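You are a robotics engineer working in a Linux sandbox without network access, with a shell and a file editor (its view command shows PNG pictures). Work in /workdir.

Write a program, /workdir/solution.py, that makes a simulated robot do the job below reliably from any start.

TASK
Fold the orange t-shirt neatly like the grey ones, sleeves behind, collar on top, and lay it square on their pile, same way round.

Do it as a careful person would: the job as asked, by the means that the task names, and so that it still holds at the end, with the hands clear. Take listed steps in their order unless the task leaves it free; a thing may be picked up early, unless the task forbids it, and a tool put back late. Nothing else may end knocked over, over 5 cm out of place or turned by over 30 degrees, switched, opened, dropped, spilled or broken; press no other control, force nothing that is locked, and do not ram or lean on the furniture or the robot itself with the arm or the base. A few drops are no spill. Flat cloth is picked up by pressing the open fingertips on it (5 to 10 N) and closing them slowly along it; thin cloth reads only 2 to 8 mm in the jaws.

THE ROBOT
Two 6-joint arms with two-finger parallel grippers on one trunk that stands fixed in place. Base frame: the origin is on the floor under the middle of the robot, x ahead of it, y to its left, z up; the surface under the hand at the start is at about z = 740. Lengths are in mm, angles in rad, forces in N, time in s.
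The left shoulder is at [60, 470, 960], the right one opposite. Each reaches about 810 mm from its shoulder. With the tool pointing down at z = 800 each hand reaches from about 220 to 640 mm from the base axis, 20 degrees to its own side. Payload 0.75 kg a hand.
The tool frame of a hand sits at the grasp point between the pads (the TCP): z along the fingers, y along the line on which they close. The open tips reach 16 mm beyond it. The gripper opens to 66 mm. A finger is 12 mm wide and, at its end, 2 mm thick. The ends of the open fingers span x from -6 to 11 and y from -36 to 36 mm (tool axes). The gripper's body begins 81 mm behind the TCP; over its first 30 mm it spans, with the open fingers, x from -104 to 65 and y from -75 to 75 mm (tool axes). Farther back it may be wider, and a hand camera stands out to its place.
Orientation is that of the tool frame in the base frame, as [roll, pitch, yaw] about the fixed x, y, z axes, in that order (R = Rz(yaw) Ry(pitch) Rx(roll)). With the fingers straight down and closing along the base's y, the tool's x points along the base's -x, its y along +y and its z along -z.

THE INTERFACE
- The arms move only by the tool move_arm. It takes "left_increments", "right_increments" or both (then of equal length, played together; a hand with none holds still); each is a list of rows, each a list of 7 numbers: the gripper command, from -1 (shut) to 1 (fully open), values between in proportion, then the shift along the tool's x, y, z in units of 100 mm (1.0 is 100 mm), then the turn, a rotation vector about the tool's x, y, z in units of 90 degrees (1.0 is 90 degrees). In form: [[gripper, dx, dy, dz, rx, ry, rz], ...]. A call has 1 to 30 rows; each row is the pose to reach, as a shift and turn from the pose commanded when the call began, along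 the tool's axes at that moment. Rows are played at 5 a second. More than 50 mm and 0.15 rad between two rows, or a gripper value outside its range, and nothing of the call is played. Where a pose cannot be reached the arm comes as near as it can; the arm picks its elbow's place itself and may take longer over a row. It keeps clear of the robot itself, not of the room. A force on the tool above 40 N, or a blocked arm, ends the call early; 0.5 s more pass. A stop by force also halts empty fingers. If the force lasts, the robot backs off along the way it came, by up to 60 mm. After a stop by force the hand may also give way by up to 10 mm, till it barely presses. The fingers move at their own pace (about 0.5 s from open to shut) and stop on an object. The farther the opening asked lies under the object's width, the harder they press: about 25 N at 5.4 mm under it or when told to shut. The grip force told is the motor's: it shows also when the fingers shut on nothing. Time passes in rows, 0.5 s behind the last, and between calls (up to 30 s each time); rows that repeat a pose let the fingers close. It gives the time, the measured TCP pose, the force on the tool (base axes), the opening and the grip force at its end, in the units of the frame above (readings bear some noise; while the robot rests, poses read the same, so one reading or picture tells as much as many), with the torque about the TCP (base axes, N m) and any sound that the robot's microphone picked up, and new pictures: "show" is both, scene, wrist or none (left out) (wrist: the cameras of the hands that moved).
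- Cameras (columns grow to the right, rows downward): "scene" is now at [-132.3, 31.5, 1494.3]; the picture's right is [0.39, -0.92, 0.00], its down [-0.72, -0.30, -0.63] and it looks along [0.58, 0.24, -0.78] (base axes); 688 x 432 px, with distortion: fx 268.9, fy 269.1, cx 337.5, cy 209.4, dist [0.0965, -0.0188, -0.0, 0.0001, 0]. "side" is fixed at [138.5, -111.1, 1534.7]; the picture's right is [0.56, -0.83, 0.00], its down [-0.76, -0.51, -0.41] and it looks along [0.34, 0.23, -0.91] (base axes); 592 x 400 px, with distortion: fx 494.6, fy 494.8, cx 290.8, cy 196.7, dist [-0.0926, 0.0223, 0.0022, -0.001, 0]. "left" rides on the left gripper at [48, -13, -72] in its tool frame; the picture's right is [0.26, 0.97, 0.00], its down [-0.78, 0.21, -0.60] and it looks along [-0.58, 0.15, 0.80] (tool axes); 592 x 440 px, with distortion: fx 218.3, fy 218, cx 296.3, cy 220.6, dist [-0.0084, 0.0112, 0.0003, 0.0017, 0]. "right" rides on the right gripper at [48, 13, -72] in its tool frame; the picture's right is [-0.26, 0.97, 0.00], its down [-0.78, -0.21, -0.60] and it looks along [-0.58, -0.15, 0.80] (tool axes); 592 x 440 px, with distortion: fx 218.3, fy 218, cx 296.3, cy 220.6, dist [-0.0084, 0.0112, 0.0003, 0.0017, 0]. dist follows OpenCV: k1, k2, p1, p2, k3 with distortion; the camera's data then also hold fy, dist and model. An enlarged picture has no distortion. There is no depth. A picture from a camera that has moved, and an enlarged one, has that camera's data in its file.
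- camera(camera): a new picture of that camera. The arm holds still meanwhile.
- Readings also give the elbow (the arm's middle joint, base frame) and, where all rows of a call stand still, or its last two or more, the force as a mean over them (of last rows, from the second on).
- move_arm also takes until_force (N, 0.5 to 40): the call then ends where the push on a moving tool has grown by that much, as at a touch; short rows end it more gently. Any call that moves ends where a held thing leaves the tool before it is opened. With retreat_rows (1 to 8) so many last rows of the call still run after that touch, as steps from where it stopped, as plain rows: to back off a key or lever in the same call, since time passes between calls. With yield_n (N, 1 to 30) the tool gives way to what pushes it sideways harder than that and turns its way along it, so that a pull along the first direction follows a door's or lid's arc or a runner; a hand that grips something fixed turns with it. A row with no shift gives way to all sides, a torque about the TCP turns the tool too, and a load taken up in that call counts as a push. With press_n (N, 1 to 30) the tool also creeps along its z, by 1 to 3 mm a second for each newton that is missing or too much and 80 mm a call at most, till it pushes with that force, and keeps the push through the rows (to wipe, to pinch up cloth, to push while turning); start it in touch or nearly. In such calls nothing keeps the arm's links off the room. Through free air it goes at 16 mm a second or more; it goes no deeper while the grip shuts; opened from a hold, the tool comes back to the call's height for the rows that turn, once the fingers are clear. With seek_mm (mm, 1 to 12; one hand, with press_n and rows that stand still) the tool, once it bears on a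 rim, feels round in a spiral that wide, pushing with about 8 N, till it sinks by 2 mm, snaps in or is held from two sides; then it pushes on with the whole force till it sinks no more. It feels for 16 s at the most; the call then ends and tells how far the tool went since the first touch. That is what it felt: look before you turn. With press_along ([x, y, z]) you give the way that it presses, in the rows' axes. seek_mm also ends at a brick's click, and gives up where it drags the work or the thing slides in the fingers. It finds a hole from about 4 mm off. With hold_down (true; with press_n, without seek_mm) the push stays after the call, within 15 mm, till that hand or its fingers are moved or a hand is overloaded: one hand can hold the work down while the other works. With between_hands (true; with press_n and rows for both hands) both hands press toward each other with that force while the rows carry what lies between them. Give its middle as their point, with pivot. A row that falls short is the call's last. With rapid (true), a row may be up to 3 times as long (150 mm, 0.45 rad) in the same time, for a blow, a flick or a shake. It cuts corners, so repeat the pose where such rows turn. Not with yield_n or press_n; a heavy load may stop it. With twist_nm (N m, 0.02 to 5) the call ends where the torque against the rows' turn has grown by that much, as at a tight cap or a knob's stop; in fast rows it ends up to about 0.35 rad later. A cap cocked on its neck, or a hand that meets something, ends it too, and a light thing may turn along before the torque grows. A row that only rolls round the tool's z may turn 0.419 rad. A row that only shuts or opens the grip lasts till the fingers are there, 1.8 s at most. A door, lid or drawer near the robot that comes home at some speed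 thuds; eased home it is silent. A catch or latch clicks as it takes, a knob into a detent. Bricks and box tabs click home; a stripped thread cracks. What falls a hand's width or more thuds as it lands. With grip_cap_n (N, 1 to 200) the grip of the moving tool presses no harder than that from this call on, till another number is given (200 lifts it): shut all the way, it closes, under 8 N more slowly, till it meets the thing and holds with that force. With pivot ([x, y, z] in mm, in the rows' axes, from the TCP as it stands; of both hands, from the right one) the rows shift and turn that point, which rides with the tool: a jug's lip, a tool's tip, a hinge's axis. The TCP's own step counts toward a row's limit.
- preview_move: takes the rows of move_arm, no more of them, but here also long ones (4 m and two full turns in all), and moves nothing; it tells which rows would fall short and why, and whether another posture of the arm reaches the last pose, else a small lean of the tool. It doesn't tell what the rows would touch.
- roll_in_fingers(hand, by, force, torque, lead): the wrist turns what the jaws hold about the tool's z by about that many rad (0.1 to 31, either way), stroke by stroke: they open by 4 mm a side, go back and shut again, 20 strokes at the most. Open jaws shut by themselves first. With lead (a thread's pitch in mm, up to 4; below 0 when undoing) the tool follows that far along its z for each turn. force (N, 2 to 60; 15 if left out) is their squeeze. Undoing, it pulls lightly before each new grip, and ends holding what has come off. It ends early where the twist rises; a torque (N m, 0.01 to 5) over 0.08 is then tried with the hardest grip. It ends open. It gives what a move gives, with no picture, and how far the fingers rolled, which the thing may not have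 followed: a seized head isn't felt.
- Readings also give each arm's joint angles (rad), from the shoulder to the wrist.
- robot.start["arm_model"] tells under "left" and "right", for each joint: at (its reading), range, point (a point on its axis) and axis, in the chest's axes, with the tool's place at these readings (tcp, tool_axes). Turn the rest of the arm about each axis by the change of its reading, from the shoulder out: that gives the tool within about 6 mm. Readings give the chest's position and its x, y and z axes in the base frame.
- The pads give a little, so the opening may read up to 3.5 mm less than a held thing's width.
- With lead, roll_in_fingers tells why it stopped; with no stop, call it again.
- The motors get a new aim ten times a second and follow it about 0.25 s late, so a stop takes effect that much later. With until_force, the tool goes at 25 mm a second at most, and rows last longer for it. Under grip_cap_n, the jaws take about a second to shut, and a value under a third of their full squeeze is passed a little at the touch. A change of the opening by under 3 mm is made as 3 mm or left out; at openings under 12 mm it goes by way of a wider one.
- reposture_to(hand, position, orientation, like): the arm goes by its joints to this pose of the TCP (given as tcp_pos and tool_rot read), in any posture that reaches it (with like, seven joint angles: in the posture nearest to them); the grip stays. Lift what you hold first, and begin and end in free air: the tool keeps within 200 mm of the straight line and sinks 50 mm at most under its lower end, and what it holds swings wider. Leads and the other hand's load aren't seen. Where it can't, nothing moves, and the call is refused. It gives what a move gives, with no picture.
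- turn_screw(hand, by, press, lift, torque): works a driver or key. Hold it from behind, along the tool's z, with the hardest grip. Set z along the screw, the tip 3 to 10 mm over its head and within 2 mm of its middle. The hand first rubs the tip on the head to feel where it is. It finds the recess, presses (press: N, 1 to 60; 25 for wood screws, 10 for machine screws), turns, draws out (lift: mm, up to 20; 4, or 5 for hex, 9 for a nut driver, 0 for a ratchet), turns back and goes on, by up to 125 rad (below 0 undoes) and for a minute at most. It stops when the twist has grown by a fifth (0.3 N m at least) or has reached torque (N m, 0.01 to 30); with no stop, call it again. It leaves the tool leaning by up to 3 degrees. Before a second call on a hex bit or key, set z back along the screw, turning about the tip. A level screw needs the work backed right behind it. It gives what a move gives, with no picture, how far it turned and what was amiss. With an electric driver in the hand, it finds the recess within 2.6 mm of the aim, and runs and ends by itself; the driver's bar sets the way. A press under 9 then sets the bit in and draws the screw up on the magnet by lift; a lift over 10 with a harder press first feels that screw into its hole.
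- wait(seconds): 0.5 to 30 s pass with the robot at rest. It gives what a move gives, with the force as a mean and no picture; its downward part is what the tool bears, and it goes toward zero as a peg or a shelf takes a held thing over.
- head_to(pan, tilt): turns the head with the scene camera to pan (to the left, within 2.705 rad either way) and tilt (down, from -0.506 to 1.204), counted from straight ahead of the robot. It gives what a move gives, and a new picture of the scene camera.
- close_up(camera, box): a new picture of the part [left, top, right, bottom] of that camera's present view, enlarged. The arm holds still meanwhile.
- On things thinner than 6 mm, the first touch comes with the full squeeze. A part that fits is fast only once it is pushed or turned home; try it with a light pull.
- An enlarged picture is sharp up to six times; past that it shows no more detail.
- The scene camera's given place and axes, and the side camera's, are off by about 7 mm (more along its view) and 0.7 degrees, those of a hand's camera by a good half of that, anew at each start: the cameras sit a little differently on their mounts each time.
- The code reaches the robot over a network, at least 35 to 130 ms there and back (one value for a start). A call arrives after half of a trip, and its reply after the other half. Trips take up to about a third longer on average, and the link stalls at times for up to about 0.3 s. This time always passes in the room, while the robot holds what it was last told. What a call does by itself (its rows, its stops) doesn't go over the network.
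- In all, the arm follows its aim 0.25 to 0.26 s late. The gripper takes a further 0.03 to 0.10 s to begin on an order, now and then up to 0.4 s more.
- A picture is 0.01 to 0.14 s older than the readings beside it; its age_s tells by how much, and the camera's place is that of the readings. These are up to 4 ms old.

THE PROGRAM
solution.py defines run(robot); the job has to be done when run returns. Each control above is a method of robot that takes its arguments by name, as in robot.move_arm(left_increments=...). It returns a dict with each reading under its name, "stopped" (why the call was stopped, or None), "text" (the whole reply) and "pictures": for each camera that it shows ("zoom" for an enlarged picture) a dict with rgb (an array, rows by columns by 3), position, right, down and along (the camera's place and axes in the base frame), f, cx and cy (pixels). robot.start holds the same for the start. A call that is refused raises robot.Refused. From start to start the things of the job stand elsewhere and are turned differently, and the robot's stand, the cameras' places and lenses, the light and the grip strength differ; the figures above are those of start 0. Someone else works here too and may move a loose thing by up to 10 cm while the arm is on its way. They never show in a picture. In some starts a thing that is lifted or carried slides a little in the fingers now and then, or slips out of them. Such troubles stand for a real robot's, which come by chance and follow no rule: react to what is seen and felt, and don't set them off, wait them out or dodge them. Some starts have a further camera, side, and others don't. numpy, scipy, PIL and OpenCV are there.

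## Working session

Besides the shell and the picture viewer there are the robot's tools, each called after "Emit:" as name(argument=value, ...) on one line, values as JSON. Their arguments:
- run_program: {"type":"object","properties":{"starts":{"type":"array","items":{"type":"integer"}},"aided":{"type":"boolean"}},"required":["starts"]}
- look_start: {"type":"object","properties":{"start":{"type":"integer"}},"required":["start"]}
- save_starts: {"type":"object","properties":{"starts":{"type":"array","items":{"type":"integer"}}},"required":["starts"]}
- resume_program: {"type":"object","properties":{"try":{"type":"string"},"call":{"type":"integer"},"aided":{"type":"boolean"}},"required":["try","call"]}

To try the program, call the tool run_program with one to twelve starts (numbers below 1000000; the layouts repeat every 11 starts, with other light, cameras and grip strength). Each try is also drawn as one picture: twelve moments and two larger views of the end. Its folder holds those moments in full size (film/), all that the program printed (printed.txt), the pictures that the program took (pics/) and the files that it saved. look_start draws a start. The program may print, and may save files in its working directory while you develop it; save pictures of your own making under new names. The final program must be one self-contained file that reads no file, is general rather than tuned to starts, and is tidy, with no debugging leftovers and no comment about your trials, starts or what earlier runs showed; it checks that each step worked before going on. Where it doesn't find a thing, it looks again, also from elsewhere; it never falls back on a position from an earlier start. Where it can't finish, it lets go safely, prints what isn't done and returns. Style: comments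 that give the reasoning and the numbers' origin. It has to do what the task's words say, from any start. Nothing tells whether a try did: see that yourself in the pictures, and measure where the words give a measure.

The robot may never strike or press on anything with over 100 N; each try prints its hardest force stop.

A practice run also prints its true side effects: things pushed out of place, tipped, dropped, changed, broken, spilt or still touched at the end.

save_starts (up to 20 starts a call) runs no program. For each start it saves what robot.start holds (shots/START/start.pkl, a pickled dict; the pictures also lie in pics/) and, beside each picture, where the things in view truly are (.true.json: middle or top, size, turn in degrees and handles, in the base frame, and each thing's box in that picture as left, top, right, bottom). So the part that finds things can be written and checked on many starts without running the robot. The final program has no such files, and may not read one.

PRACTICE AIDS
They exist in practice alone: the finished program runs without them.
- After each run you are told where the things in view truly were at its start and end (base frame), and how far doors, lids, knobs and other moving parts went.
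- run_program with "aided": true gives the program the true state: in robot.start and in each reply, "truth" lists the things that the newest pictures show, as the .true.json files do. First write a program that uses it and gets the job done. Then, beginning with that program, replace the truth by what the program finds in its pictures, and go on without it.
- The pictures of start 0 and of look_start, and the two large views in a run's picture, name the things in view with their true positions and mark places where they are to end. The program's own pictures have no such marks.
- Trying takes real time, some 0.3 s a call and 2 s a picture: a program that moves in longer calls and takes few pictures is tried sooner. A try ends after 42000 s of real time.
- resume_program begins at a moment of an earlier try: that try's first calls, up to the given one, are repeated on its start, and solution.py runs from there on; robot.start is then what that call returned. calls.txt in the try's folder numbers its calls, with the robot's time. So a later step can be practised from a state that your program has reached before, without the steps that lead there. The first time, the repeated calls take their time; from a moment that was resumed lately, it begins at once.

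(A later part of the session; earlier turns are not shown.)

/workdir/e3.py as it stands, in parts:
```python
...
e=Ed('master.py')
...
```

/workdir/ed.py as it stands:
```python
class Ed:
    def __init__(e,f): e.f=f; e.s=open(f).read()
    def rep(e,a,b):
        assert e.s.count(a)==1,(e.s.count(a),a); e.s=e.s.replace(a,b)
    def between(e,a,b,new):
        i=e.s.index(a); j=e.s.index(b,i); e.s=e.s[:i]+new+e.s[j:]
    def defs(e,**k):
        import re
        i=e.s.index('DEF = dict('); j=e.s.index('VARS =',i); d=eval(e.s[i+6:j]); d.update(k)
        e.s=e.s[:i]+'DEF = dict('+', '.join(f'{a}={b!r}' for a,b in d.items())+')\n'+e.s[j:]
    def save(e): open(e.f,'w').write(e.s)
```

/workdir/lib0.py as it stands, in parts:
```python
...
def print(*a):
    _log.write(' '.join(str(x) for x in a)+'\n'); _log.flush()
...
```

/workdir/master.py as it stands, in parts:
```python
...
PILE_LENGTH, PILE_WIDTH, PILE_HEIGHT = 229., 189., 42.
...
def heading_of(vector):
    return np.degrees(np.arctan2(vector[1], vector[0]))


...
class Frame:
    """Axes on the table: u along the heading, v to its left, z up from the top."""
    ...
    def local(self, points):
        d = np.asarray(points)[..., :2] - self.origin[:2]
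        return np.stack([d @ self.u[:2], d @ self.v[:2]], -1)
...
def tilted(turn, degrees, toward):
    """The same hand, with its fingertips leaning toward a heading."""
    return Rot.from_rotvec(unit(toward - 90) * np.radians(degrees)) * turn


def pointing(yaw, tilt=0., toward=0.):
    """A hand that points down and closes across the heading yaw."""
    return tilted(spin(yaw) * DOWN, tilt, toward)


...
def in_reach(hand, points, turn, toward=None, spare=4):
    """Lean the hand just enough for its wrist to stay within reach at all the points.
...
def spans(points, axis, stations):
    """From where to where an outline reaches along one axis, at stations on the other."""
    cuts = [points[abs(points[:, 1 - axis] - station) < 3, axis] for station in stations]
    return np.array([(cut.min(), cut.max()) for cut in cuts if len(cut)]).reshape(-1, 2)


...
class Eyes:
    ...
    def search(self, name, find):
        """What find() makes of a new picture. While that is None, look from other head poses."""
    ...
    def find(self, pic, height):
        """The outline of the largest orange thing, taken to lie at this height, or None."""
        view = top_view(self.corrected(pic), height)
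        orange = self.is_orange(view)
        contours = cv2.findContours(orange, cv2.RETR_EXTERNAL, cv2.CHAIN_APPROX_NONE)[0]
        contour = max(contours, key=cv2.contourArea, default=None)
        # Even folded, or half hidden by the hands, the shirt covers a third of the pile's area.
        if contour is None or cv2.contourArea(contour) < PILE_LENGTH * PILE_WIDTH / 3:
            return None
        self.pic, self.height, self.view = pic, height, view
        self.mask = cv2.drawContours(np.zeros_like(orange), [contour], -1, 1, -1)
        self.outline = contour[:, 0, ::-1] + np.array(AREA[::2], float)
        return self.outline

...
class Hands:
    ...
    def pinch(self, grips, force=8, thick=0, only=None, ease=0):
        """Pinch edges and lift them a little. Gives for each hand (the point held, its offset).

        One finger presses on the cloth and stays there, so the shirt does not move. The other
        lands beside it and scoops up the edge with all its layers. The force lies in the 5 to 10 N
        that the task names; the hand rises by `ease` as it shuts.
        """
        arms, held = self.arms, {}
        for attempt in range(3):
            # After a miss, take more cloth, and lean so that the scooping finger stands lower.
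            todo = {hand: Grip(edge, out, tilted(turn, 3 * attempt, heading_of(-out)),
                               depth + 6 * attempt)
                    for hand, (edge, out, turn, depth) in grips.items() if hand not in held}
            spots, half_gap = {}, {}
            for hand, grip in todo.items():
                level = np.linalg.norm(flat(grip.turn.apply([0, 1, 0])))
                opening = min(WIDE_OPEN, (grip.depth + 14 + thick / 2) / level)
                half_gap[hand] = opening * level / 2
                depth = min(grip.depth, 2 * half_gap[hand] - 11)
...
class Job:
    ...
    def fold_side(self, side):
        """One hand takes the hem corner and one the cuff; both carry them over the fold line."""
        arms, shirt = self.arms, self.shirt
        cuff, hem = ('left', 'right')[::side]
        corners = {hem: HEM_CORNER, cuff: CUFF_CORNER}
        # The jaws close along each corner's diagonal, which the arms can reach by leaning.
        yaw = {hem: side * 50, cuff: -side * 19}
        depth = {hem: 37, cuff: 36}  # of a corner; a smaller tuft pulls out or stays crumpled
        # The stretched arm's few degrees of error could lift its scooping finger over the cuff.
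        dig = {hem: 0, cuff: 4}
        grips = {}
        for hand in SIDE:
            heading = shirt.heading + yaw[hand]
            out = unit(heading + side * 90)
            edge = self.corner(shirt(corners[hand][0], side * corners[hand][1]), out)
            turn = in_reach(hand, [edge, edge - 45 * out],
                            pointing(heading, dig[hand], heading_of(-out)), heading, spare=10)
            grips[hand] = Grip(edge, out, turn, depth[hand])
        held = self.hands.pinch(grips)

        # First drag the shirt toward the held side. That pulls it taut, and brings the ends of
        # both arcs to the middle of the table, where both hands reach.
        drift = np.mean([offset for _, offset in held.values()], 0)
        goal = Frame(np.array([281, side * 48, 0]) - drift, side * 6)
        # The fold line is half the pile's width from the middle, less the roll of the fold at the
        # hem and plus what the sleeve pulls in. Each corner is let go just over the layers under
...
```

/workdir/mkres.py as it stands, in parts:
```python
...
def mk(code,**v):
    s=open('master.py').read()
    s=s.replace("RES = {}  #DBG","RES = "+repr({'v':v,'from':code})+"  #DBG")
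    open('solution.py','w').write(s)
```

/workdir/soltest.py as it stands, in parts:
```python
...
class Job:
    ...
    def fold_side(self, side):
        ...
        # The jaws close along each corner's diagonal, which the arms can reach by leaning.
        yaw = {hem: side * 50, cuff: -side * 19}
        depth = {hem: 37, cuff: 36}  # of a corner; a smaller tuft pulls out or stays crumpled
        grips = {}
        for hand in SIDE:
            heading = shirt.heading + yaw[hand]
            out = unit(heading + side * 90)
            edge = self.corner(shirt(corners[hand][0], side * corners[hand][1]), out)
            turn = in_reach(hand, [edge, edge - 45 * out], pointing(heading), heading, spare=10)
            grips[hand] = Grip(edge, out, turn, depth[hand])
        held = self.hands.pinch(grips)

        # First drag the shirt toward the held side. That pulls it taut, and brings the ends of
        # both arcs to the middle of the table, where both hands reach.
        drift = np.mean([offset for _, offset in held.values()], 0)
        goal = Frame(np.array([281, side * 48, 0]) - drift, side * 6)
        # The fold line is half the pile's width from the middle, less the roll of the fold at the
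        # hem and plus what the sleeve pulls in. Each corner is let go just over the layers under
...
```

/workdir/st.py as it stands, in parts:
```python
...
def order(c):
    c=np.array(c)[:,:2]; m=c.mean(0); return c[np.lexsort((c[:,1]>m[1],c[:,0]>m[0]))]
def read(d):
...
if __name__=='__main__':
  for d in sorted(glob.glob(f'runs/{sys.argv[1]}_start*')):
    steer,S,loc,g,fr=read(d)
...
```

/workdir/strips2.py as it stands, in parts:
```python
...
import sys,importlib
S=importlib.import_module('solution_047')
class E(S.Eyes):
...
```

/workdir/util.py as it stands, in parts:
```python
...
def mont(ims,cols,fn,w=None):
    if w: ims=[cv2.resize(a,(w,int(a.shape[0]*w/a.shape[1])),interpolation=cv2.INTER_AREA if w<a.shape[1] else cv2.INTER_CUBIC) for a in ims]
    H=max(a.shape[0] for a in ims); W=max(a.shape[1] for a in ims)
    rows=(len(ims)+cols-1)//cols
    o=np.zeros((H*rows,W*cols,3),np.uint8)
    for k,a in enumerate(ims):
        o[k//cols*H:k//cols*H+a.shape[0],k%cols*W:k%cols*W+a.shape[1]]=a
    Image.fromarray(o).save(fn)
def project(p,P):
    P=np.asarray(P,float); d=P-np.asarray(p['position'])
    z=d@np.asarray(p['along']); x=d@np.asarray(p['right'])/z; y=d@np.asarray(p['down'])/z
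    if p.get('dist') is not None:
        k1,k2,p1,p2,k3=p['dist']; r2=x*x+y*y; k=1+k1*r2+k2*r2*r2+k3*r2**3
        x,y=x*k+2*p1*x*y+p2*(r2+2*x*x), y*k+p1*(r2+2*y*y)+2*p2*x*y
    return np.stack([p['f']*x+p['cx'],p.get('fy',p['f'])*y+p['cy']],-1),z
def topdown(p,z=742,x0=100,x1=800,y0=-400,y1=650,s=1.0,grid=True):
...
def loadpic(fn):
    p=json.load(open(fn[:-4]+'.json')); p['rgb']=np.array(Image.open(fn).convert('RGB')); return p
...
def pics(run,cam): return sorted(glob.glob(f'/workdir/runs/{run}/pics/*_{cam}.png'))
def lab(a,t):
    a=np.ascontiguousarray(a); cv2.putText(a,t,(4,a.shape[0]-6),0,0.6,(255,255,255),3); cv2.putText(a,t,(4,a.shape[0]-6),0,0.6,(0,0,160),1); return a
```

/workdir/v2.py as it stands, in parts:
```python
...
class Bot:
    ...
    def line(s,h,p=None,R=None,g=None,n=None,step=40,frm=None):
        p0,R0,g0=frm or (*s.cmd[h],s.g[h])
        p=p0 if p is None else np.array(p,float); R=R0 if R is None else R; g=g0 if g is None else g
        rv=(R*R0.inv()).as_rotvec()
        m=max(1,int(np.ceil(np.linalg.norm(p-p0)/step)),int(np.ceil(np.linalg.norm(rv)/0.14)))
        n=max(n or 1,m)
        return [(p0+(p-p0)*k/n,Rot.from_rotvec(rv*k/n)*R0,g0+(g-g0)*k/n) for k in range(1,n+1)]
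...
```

View /workdir/v.png

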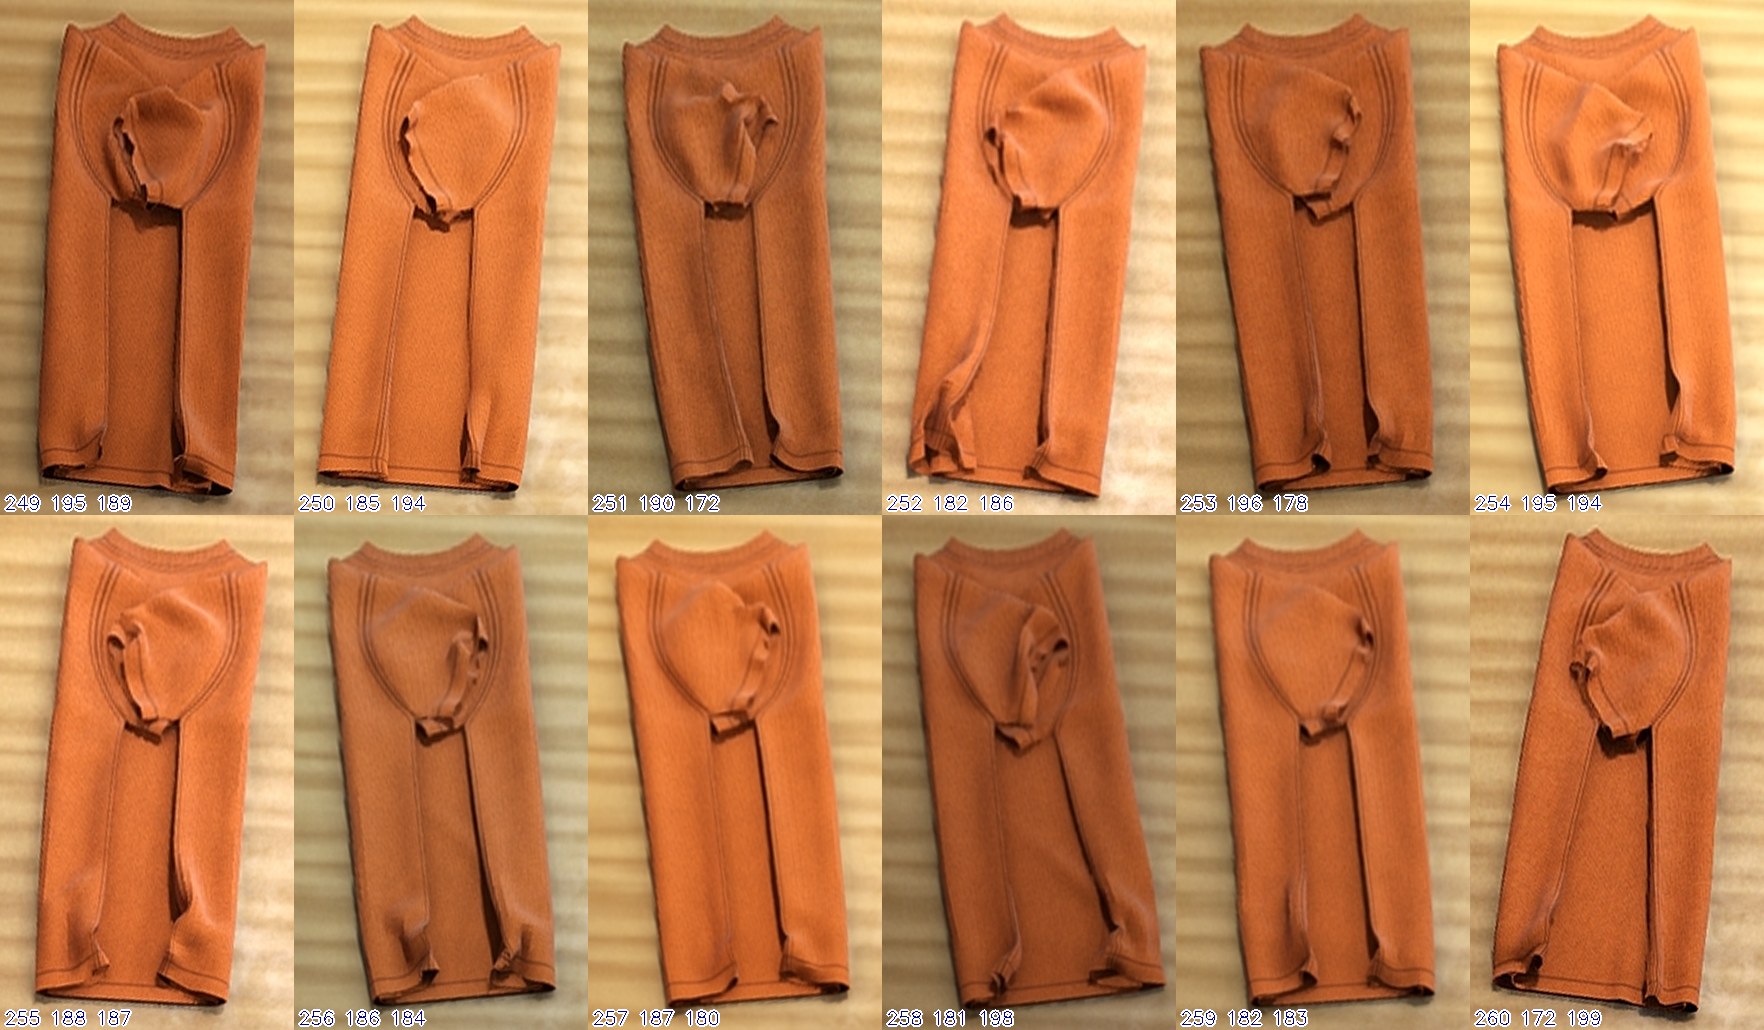

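```bash
cd /workdir && python3 - <<'E'
from util import *
import re
ims=[]
def zs(d):
    k=0; out={}
    for l in open(d+'/log.txt'):
        if l.startswith('ZOOM'): k+=1
        elif l.startswith(('packet','shifted','lifted','pulled','axis')): out[l.split()[0]]=(k,l)
    return out
for s in (241,249,253,259,260,228):
    d=f'runs/050_start{s}'; z=zs(d); Z=pics(d[5:],'zoom')
    m=re.search(r'F\((-?\d+),(-?\d+),(-?[\d.]+)\)',z['packet'][1]); x,y=float(m[1]),float(m[2])
    ims.append(lab(topdown(loadpic(Z[z['packet'][0]-1]),z=755,x0=x-150,x1=x+150,y0=y-145,y1=y+145,s=1.0,grid=False),f'{s} folded'))
for s in (241,249,253,259,260,228):
    d=f'runs/050_start{s}'; z=zs(d); Z=pics(d[5:],'zoom')
    m=re.search(r'F\((-?\d+),(-?\d+),(-?[\d.]+)\)',z['shifted'][1]); x,y=float(m[1]),float(m[2])
    ims.append(lab(topdown(loadpic(Z[z['shifted'][0]-1]),z=755,x0=x-150,x1=x+150,y0=y-145,y1=y+145,s=1.0,grid=False),f'{s} shifted'))
Z=pics('047_start260','zoom')
for f,(x,y,z) in zip((Z[-8],Z[-7],Z[-5],Z[-2],Z[-1]),((520,20,755),(520,20,755),(630,395,755),(340,385,795),(340,385,795))):
    ims.append(lab(topdown(loadpic(f),z=z,x0=x-150,x1=x+150,y0=y-145,y1=y+145,s=1.0,grid=False),'047_260 '+f[-12:-9]))
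mont(ims,6,'v.png')
E
grep -h "axis\|   hem\|^packet\|^shifted" runs/050_start{241,249,253,259,260,228}/log.txt | cut -c1-150
```

```text
packet F(505,38,2.0) 443x176
axis F(287,29,2.8) 178 191
   hem 275 84 sides [(0, 0), (11, np.float64(-15.0))] grasp 53
packet F(486,33,8.0) 228x202
shifted F(486,33,8.0) 228x202 pile F(330,366,2.0) 144 -339
shifted F(615,380,2.0) 229x211 pile F(330,366,2.0) 285 4
packet F(486,47,2.0) 446x170
axis F(267,34,3.9) 165 190
   hem 313 112 sides [(0, 0), (26, np.float64(-20.0))] grasp 54
packet F(512,31,5.5) 233x190
shifted F(512,31,5.5) 233x190 pile F(343,380,1.4) 160 -353
shifted F(635,372,0.5) 239x193 pile F(343,380,1.3) 291 -14
packet F(493,-48,-13.5) 441x206
axis F(280,-6,-10.3) 219 187
   hem 283 88 sides [(27, np.float64(-8.0)), (101, np.float64(-3.0))] grasp 56
packet F(481,-40,-11.0) 237x211
shifted F(481,-41,-11.0) 237x211 pile F(351,411,4.0) 99 -459
shifted F(631,426,5.5) 236x213 pile F(351,411,4.1) 280 -5
packet F(493,-47,-9.0) 446x183
axis F(277,-9,-9.5) 188 183
   hem 287 82 sides [(15, np.float64(-14.0)), (61, np.float64(-12.0))] grasp 54
packet F(491,-59,-17.0) 235x190
shifted F(491,-59,-17.5) 235x190 pile F(380,473,0.8) 104 -533
shifted F(670,474,0.0) 233x200 pile F(380,473,0.7) 290 -2
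packet F(503,39,6.0) 441x189
axis F(287,18,6.0) 193 192
   hem 289 111 sides [(14, np.float64(-4.0)), (0, 0)] grasp 52
packet F(495,40,5.5) 218x201
shifted F(495,40,5.5) 217x201 pile F(336,371,3.2) 140 -340
shifted F(614,376,3.5) 220x205 pile F(336,371,3.2) 278 -11
packet F(507,46,6.5) 440x177
axis F(291,24,6.4) 180 183
   hem 282 87 sides [(7, np.float64(1.0)), (0, 0)] grasp 51
packet F(508,53,8.0) 226x186
shifted F(508,53,8.0) 226x186 pile F(340,366,4.3) 143 -326
shifted F(624,388,4.5) 228x191 pile F(340,366,4.5) 285 0
```

View /workdir/v.png

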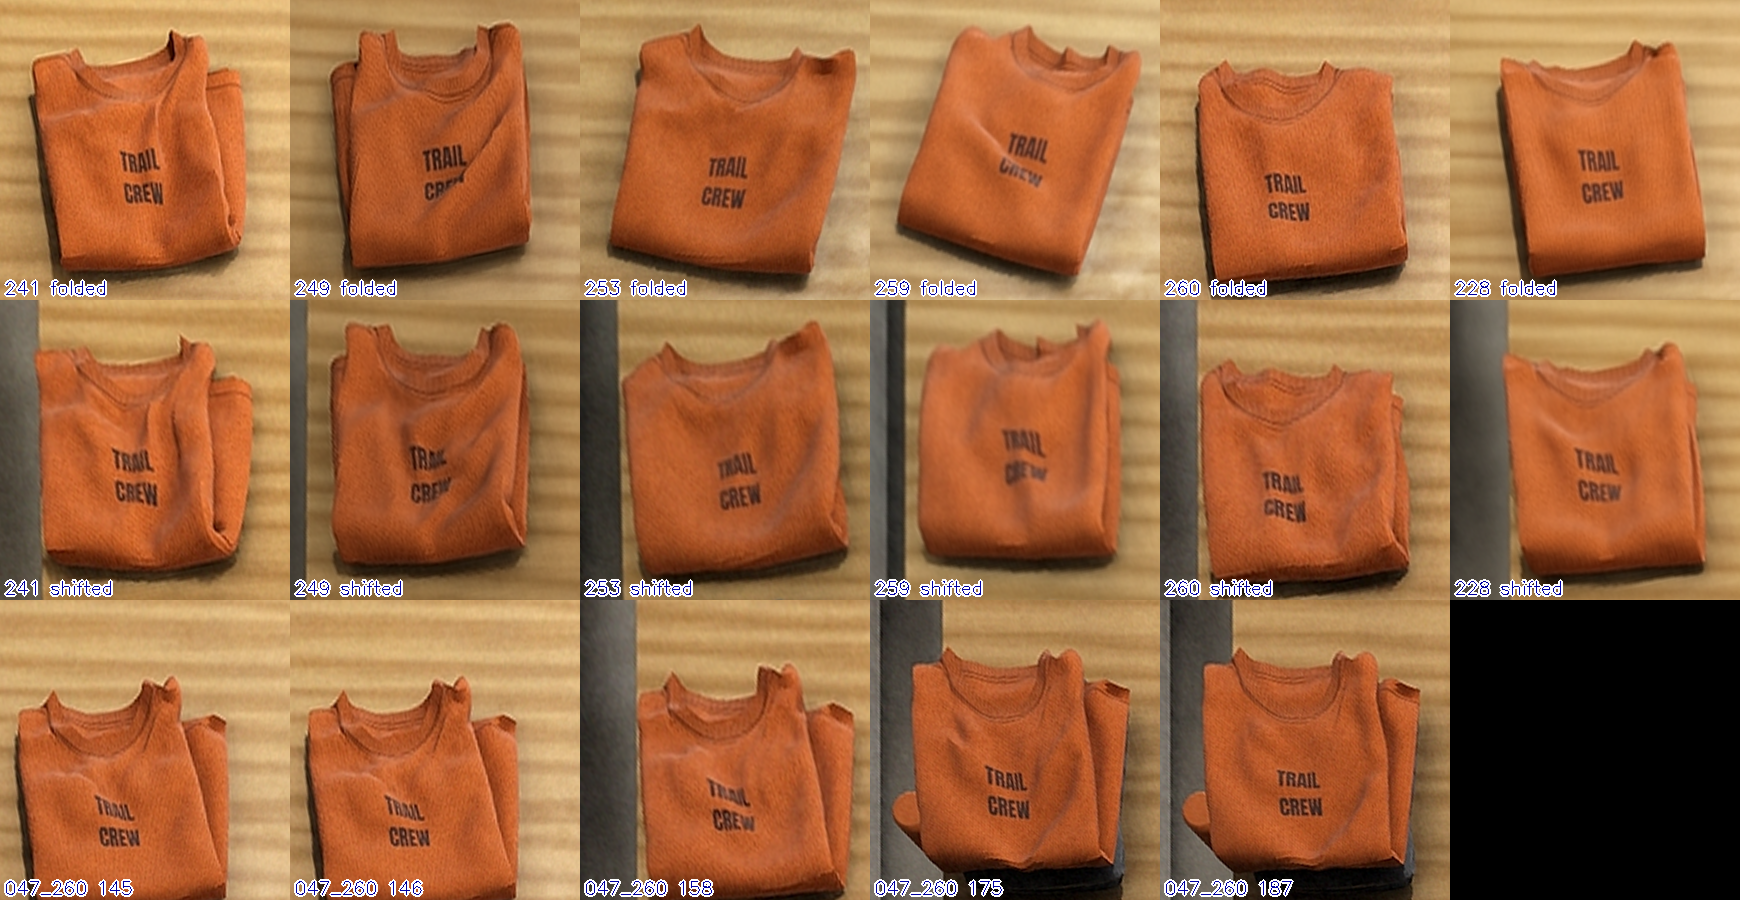

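```bash
cd /workdir && python3 - <<'E'
from util import *
import re
ims=[]
def zs(d):
    k=0; out={}
    for l in open(d+'/log.txt'):
        if l.startswith('ZOOM'): k+=1
        elif l.startswith(('packet','shifted','lifted','pulled','axis')): out[l.split()[0]]=(k,l)
    return out
for s in (241,249,260,228,227,250,252,253,259,251,254,256):
    d=f'runs/050_start{s}'; z=zs(d); Z=pics(d[5:],'zoom')
    m=re.search(r'F\((-?\d+),(-?\d+),(-?[\d.]+)\)',z['lifted'][1]); x,y,h=float(m[1]),float(m[2]),np.radians(float(m[3]))
    a=topdown(loadpic(Z[z['lifted'][0]-1]),z=747,x0=230,x1=680,y0=y-180,y1=y+180,s=1.0,grid=False)
    P=lambda u,v:(int(y+180-(y+u*np.sin(h)+v*np.cos(h))),int(680-(x+u*np.cos(h)-v*np.sin(h))))
    for v in (-92,0,92): cv2.line(a,P(150,v),P(380,v),(0,255,255),1)
    ims.append(lab(a,f'{s}'))
mont(ims,4,'v.png')
E
grep -h "   hem" runs/04[56]*/log.txt runs/050*/log.txt | sed 's/np.float64//g' | cut -c1-80 | paste - - -
```

```text
   hem 289 96 sides [(38, (-2.0)), (54, (-0.0))] grasp 54	   hem 278 103 sides [(55, (-2.0)), (46, (-0.0))] grasp 55	   hem 276 90 sides [(53, (-3.0)), (53, (-1.0))] grasp 54
   hem 276 102 sides [(32, (-8.0)), (84, (-8.0))] grasp 59	   hem 293 78 sides [(2, (2.0)), (54, (1.0))] grasp 53	   hem 280 72 sides [(11, (-3.0)), (19, (-1.0))] grasp 54
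   hem 285 114 sides [(27, (-4.0)), (0, 0)] grasp 53	   hem 281 87 sides [(7, (1.0)), (0, 0)] grasp 50	   hem 283 61 sides [(33, (-12.0)), (7, (-8.0))] grasp 52
   hem 294 111 sides [(48, (-5.0)), (27, (-4.0))] grasp 51	   hem 275 51 sides [(15, (4.0)), (101, (5.0))] grasp 54	   hem 294 106 sides [(40, (-3.0)), (45, (1.0))] grasp 51
   hem 277 84 sides [(46, (-3.0)), (16, (-3.0))] grasp 54	   hem 274 95 sides [(14, (-12.0)), (46, (-11.0))] grasp 56	   hem 279 109 sides [(30, (-8.0)), (61, (-5.0))] grasp 55
   hem 282 65 sides [(12, (3.0)), (102, (2.0))] grasp 52	   hem 293 83 sides [(11, (-10.0)), (28, (-7.0))] grasp 55	   hem 296 106 sides [(33, (-2.0)), (42, (2.0))] grasp 52
   hem 307 111 sides [(9, (-6.0)), (15, (-5.0))] grasp 53	   hem 289 89 sides [(38, (-8.0)), (38, (-6.0))] grasp 52	   hem 282 65 sides [(35, (-6.0)), (0, 0)] grasp 54
   hem 280 49 sides [(13, (-2.0)), (103, (-3.0))] grasp 56	   hem 279 114 sides [(26, (5.0)), (51, (5.0))] grasp 54	   hem 276 83 sides [(10, (-11.0)), (102, (-10.0))] grasp 53
   hem 290 110 sides [(26, (-19.0)), (14, (-17.0))] grasp 53	   hem 282 87 sides [(7, (1.0)), (0, 0)] grasp 51	   hem 275 84 sides [(0, 0), (11, (-15.0))] grasp 53
   hem 313 112 sides [(0, 0), (26, (-20.0))] grasp 54	   hem 294 98 sides [(15, (0.0)), (32, (1.0))] grasp 55	   hem 277 66 sides [(41, (2.0)), (0, 0)] grasp 52
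   hem 288 110 sides [(53, (-2.0)), (43, (2.0))] grasp 52	   hem 283 88 sides [(27, (-8.0)), (101, (-3.0))] grasp 56	   hem 273 108 sides [(0, 0), (102, (2.0))] grasp 52
   hem 286 108 sides [(35, (-15.0)), (103, (-14.0))] grasp 54	   hem 287 82 sides [(15, (-14.0)), (61, (-12.0))] grasp 54	   hem 289 111 sides [(14, (-4.0)), (0, 0)] grasp 52
```

View /workdir/v.png

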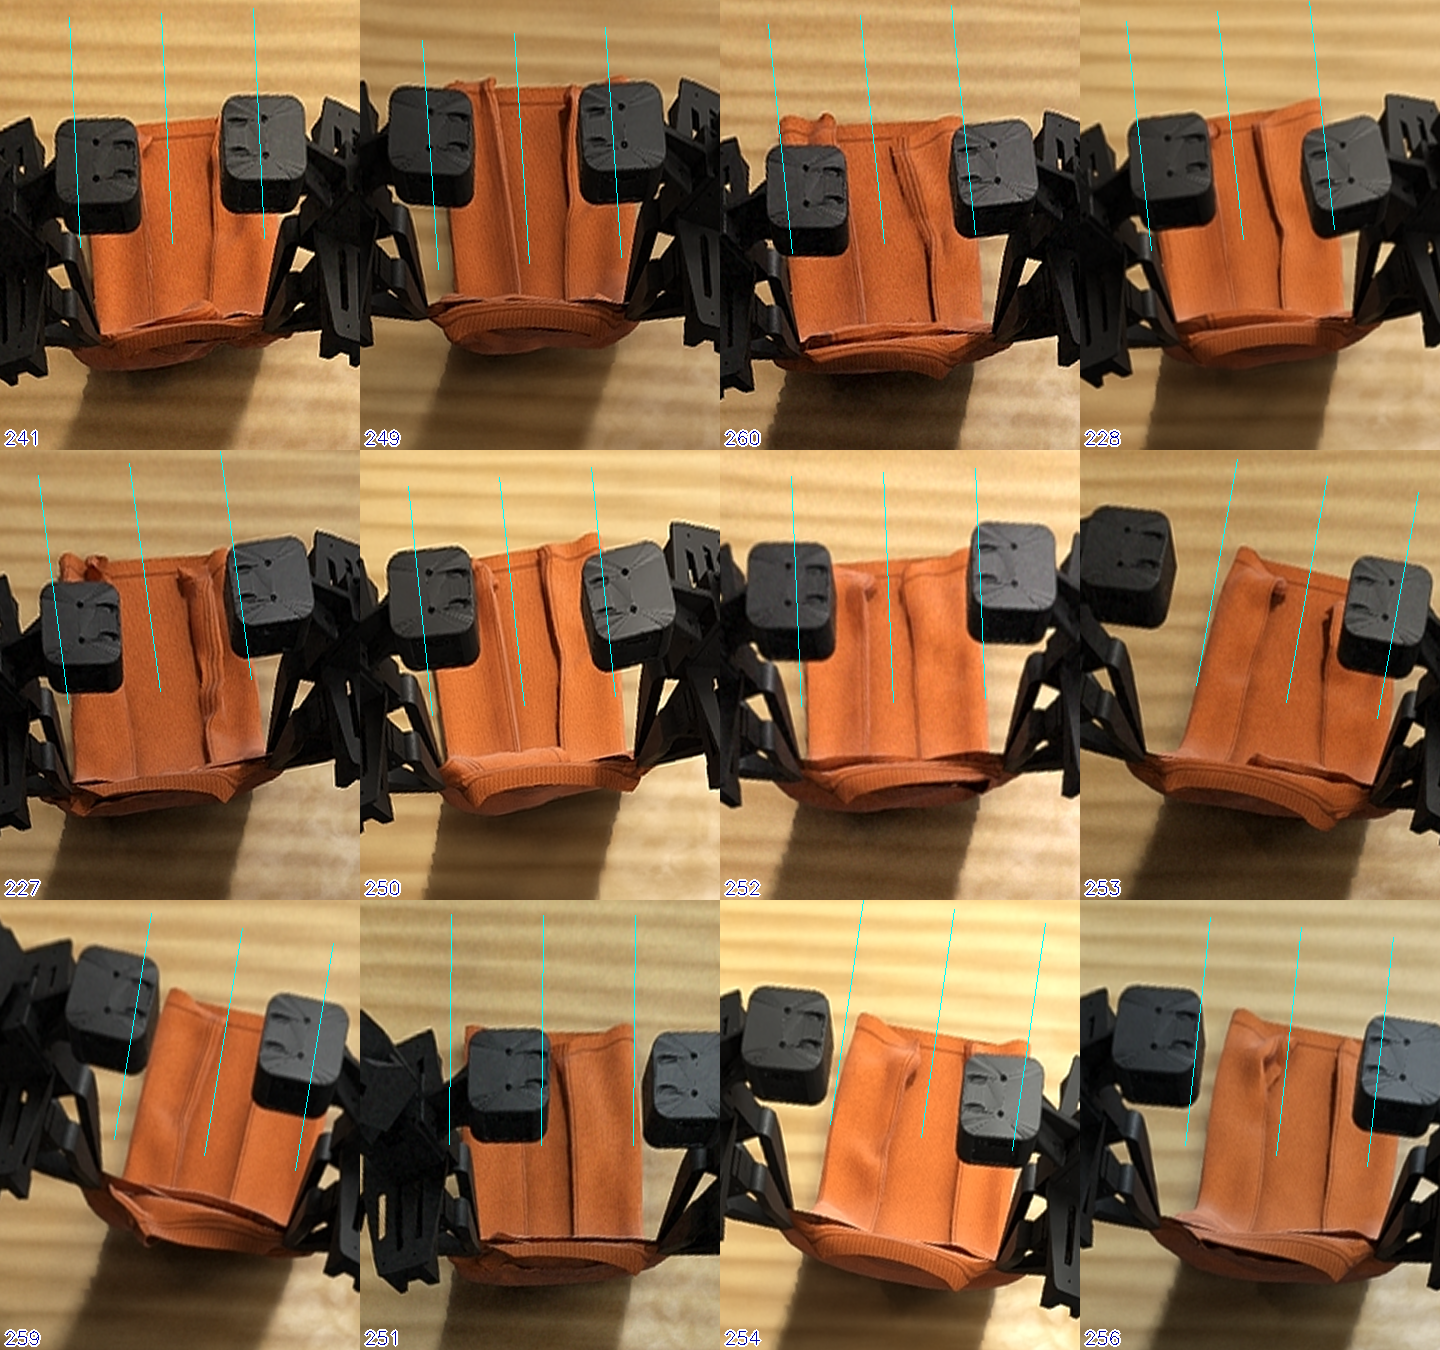

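```bash
cd /workdir && cat > rim.py <<'E'
from util import *
from st import read,order
import re,importlib,sys
S=importlib.import_module('solution_047')
class E(S.Eyes):
    def __init__(s): s.along=np.zeros(3); s.aside=np.zeros(3); s.orange=0.36
R=[]
for d in sorted(glob.glob(f'runs/{sys.argv[1]}_start*')):
    steer,St,loc,g,fr=read(d); Z=pics(d[5:],'zoom'); e=E()
    L=open(d+'/log.txt').read().split('\n')
    e.orange=float([l for l in L if l.startswith('colours')][-1].split()[-1])
    l=[l for l in L if l.startswith('shirt')][0]; x,y,h=map(float,re.search(r'F\((-?\d+),(-?\d+),(-?[\d.]+)\)',l).groups()); sc=float(l.split()[2])
    e.along=(np.array(loadpic(Z[0])['position'])-S.Frame((x,y),h)(225*sc,0))*(1/sc-1)
    k=max(i for i,l in enumerate(L) if l.startswith('shifted'))
    e.aside=np.array([l for l in L[:k] if l.startswith('aside')][-1][7:-1].split(),float)
    pile=S.Frame(fr[1][:2],fr[1][2])
    def tail(key,hh=12):
        o=pile.local(e.find(loadpic(Z[St[key][2]-1]),hh))
        right=o[o[:,1]<-55]; end=np.percentile(right[:,0],99)
        return np.median(S.spans(o,1,end-np.arange(25,70,5)),axis=0)
    b=tail('before'); r=tail('2'); r3=tail('3'); f=tail('end',54)
    c=order(loc(St['end'][0]['corners'])); c2=order(loc(St['2'][0]['corners']))
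    row=[steer,b.mean(),np.ptp(b),r[0]+np.ptp(b)/2,r3[0]+np.ptp(b)/2,f.mean(),np.ptp(f),c[2:,1].mean(),c[:2,1].mean(),loc(St['end'][0]['neck'])[1],loc(St['end'][0]['centre'])[1],loc(pile.origin)[1],r[0]+94.5]
    R.append(row); print(d[-3:],' '.join(f'{v:6.1f}' for v in row))
R=np.array(R); print('    steer before  width   rim   st3  endimg width  far    near   neck   com  pileerr rimR')
for name,t in (('endimg',5),('far',7),('neck',9),('com',10),('near',8)):
    for pn,p in (('before',1),('rim',3),('rimR',12)):
        A=np.stack([R[:,0],R[:,p],np.ones(len(R))],1); c=np.linalg.lstsq(A,R[:,t],rcond=None)[0]
        print(name,pn,c.round(2),'resid',np.sqrt(((A@c-R[:,t])**2).sum()/(len(R)-3)).round(1),end=' | ')
    print()
E
python3 rim.py 050
```

```text
Traceback (most recent call last):
  File "/workdir/rim.py", line 21, in <module>
    b=tail('before'); r=tail('2'); r3=tail('3'); f=tail('end',54)
                                      ~~~~^^^^^
  File "/workdir/rim.py", line 18, in tail
    o=pile.local(e.find(loadpic(Z[St[key][2]-1]),hh))
  File "/workdir/solution_047.py", line 81, in local
    d = np.asarray(points)[..., :2] - self.origin[:2]
        ~~~~~~~~~~~~~~~~~~^^^^^^^^^
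IndexError: too many indices for array: array is 0-dimensional, but 1 were indexed
```

```bash
cd /workdir && sed -i "s/r3=tail('3')/r3=np.array([cv2.contourArea(e.outline.astype(np.float32))\/1000-np.ptp(b)\/2])/" rim.py && python3 rim.py 050
```

```text
227  -16.0   -6.4  195.0    0.7   15.2   -1.5  192.0   -9.2    4.5   -4.2   -5.5   -6.9   -2.3
228    0.0   -0.1  191.4    0.4   16.0    6.3  190.5    7.6   -8.0    9.8   -0.4   -5.6   -0.8
241   16.0    2.3  213.1   -4.1   17.1    6.2  211.1    4.9    0.7   12.1   10.1   -8.9  -16.1
249  -16.0  -14.7  193.0   -6.6   17.1  -11.7  197.2  -17.4   14.7  -33.8   -5.2    0.9   -8.6
250    0.0    0.4  178.9    5.3   16.4    9.3  178.1    9.6   -2.3    7.3    7.0   -0.5   10.4
251   16.0    0.0  183.0    1.5   20.1   26.1  185.4   26.3    9.1   21.8   18.2   -2.1    4.5
252   16.0    1.7  198.0  -11.8   19.1    5.8  202.0    2.9    6.9   -9.7    5.1   -2.0  -16.3
253   16.0   -4.4  211.6   -2.8   23.5   12.1  202.6   20.9  -11.0   31.0    6.7   -2.1  -14.1
254    0.0    4.7  206.9   -0.7   23.6    5.8  209.8   -3.4    7.9    6.5    2.2    3.9   -9.7
256    0.0    6.0  202.9   -6.2   19.5   -3.9  203.1   -9.0    0.4   -7.7   -3.9    5.1  -13.1
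259  -16.0   -5.4  190.0   -4.8   23.1   -8.3  203.0  -14.1    1.5  -31.7   -5.7   -1.9   -5.4
260  -16.0  -10.4  204.4   -3.0   15.6  -10.3  208.1  -22.4    6.0   -1.3   -7.6   -7.7  -10.6
    steer before  width   rim   st3  endimg width  far    near   neck   com  pileerr rimR
endimg before [0.62 0.07 3.14] resid 7.0 | endimg rim [0.67 1.18 6.13] resid 3.8 | endimg rimR [0.72 0.67 7.54] resid 3.5 | 
far before [ 0.99 -0.25 -0.82] resid 9.0 | far rim [0.96 1.46 3.61] resid 5.5 | far rimR [1.02 0.84 5.45] resid 5.0 | 
neck before [ 0.99 -0.02 -0.03] resid 15.3 | neck rim [1.05 2.38 6.36] resid 9.7 | neck rimR [1.06 0.61 4.16] resid 14.2 | 
com before [ 0.54 -0.13  1.46] resid 4.3 | com rim [0.52 0.59 3.32] resid 3.2 | com rimR [0.55 0.37 4.28] resid 2.7 | 
near before [-0.11 -0.21  2.08] resid 7.6 | near rim [-0.18 -0.49  1.21] resid 7.2 | near rimR [-0.17 -0.09  1.92] resid 7.6 | 
```

```bash
cd /workdir && python3 rot.py 050 | cut -c1-5,95-200; python3 - <<'E'
from ed import Ed
e=Ed('master.py')
e.rep("tilted(turn, 3 * attempt, heading_of(-out))","tilted(turn, 4 * attempt, heading_of(-out))")
e.rep("""            # After a miss, take more cloth, and lean so that the scooping finger stands lower.
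""","""            # After a miss, take more cloth, and lean so that the scooping finger stands lower:
            # the arm's few degrees of error may have lifted it over the edge.
""")
e.rep("""        # The stretched arm's few degrees of error could lift its scooping finger over the cuff.
        dig = {hem: 0, cuff: 4}
""","")
e.rep("""            turn = in_reach(hand, [edge, edge - 45 * out],
                            pointing(heading, dig[hand], heading_of(-out)), heading, spare=10)
""","""            turn = in_reach(hand, [edge, edge - 45 * out], pointing(heading), heading, spare=10)
""")
e.rep("""covers a third of the pile's area.
        if contour is None or cv2.contourArea(contour) < PILE_LENGTH * PILE_WIDTH / 3:""","""covers a quarter of the pile's area.
        if contour is None or cv2.contourArea(contour) < PILE_LENGTH * PILE_WIDTH / 4:""")
e.save()
E
grep -n "Lifting draws the strip" master.py; sed -n '/Lifting draws the strip/,/arms.release({hand: sweep/p' master.py | cut -c1-170
```

```text
227 b pile_err [-1. -7.] | after: axis  -4.0 edge  -5.4 near_v    4 com_v   -6 near_u -104
228 b pile_err [-5. -6.] | after: axis   4.3 edge   2.0 near_v   -8 com_v   -0 near_u -108
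241 b pile_err [-5. -9.] | after: axis   1.3 edge   2.7 near_v    1 com_v   10 near_u  -97
249 b pile_err [1. 1.] | after: axis  -9.5 edge  -5.5 near_v   15 com_v   -5 near_u -109
250 b pile_err [-7. -1.] | after: axis   3.5 edge   2.6 near_v   -2 com_v    7 near_u -111
251 b pile_err [ 2. -2.] | after: axis   5.0 edge   7.0 near_v    9 com_v   18 near_u -101
252 b pile_err [ 1. -2.] | after: axis  -1.1 edge  -1.0 near_v    7 com_v    5 near_u -108
253 b pile_err [-18.  -2.] | after: axis  10.3 edge  13.2 near_v  -11 com_v    7 near_u  -96
254 b pile_err [1. 4.] | after: axis  -3.3 edge  -2.4 near_v    8 com_v    2 near_u -103
256 b pile_err [-5.  5.] | after: axis  -2.8 edge  -1.7 near_v    0 com_v   -4 near_u -106
259 b pile_err [-5. -2.] | after: axis  -4.4 edge  -3.3 near_v    1 com_v   -6 near_u -112
260 b pile_err [-6. -8.] | after: axis  -8.2 edge  -5.0 near_v    6 com_v   -8 near_u -105
999:        # Lifting draws the strip nearer, so that the fold ends where both hands reach. They go as
        # Lifting draws the strip nearer, so that the fold ends where both hands reach. They go as
        # far back as the deck allows. At a height of 165 the cuffs still rest on the strip; if they
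        # hung free, they would topple outward.
        back = (240 + 0.6 * half * abs(strip.u[1]) - strip.origin[0]) / strip.u[0]
        hands.carry(both((grasp - 12, 55, -5, -1), ((grasp + back) / 2 - 10, 110, 0, -1),
                         (back, 165, 0, -1)), step=22, or_back=True)

        # Aim anew at the hem as it lies now, by those of its edges that the hands do not hide.
        def skirt_in_view(pic):
            if eyes.find(pic, 6) is None:
                return None
            u, v = strip.local(eyes.free_edges()).T
            end = u[(abs(v) < 55) & (u > back + 220)]
            if len(end) < 12:
                return None
            hem = np.median(end)
            sides = v[(abs(v) > 55) & (u < hem - inset.min()) & (u > hem - inset.max() - 40)]
            off = sides - np.sign(sides) * np.ptp(skirt) / 2
            note('lifted', strip); note('   hem', round(hem), len(end), 'sides', [(int((sides * s > 0).sum()), np.round(np.median(off[sides * s > 0])) if (sides * s > 0).
            return hem, np.clip(np.median(off), -25, 25) if len(off) >= 12 else 0

        hem, aside = eyes.search('the hem', skirt_in_view)
        heading = strip.heading + np.degrees(np.arctan2(aside, hem - inset.mean() - back))
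        strip = Frame(strip(back, 0) - back * unit(heading), heading)

        # Come down, then roll the fold ahead at a height of 80: low enough to keep the sleeves in,
        # high enough not to rub the lower half. The collar ends a little beyond the hem, because
        # the upper half slips back when the packet is drawn onto the pile.
        stop = hem - grasp + 35
        hands.carry(both((back + 5, 110, 0, 0), (back + 51, 80, 0, 0), (stop - 45, 80, 7, 1),
                         (stop, 30, 14, 1)), step=24)
        self.debug('pulled')  #DBG
        # Sinking as they go, the fingers uncurl the shoulders; any lower and they would drag them.
        sweep = [18 * strip.u - up(2), 18 * strip.u - up(6)]
        arms.release({hand: sweep for hand in SIDE}, opening=26)
```

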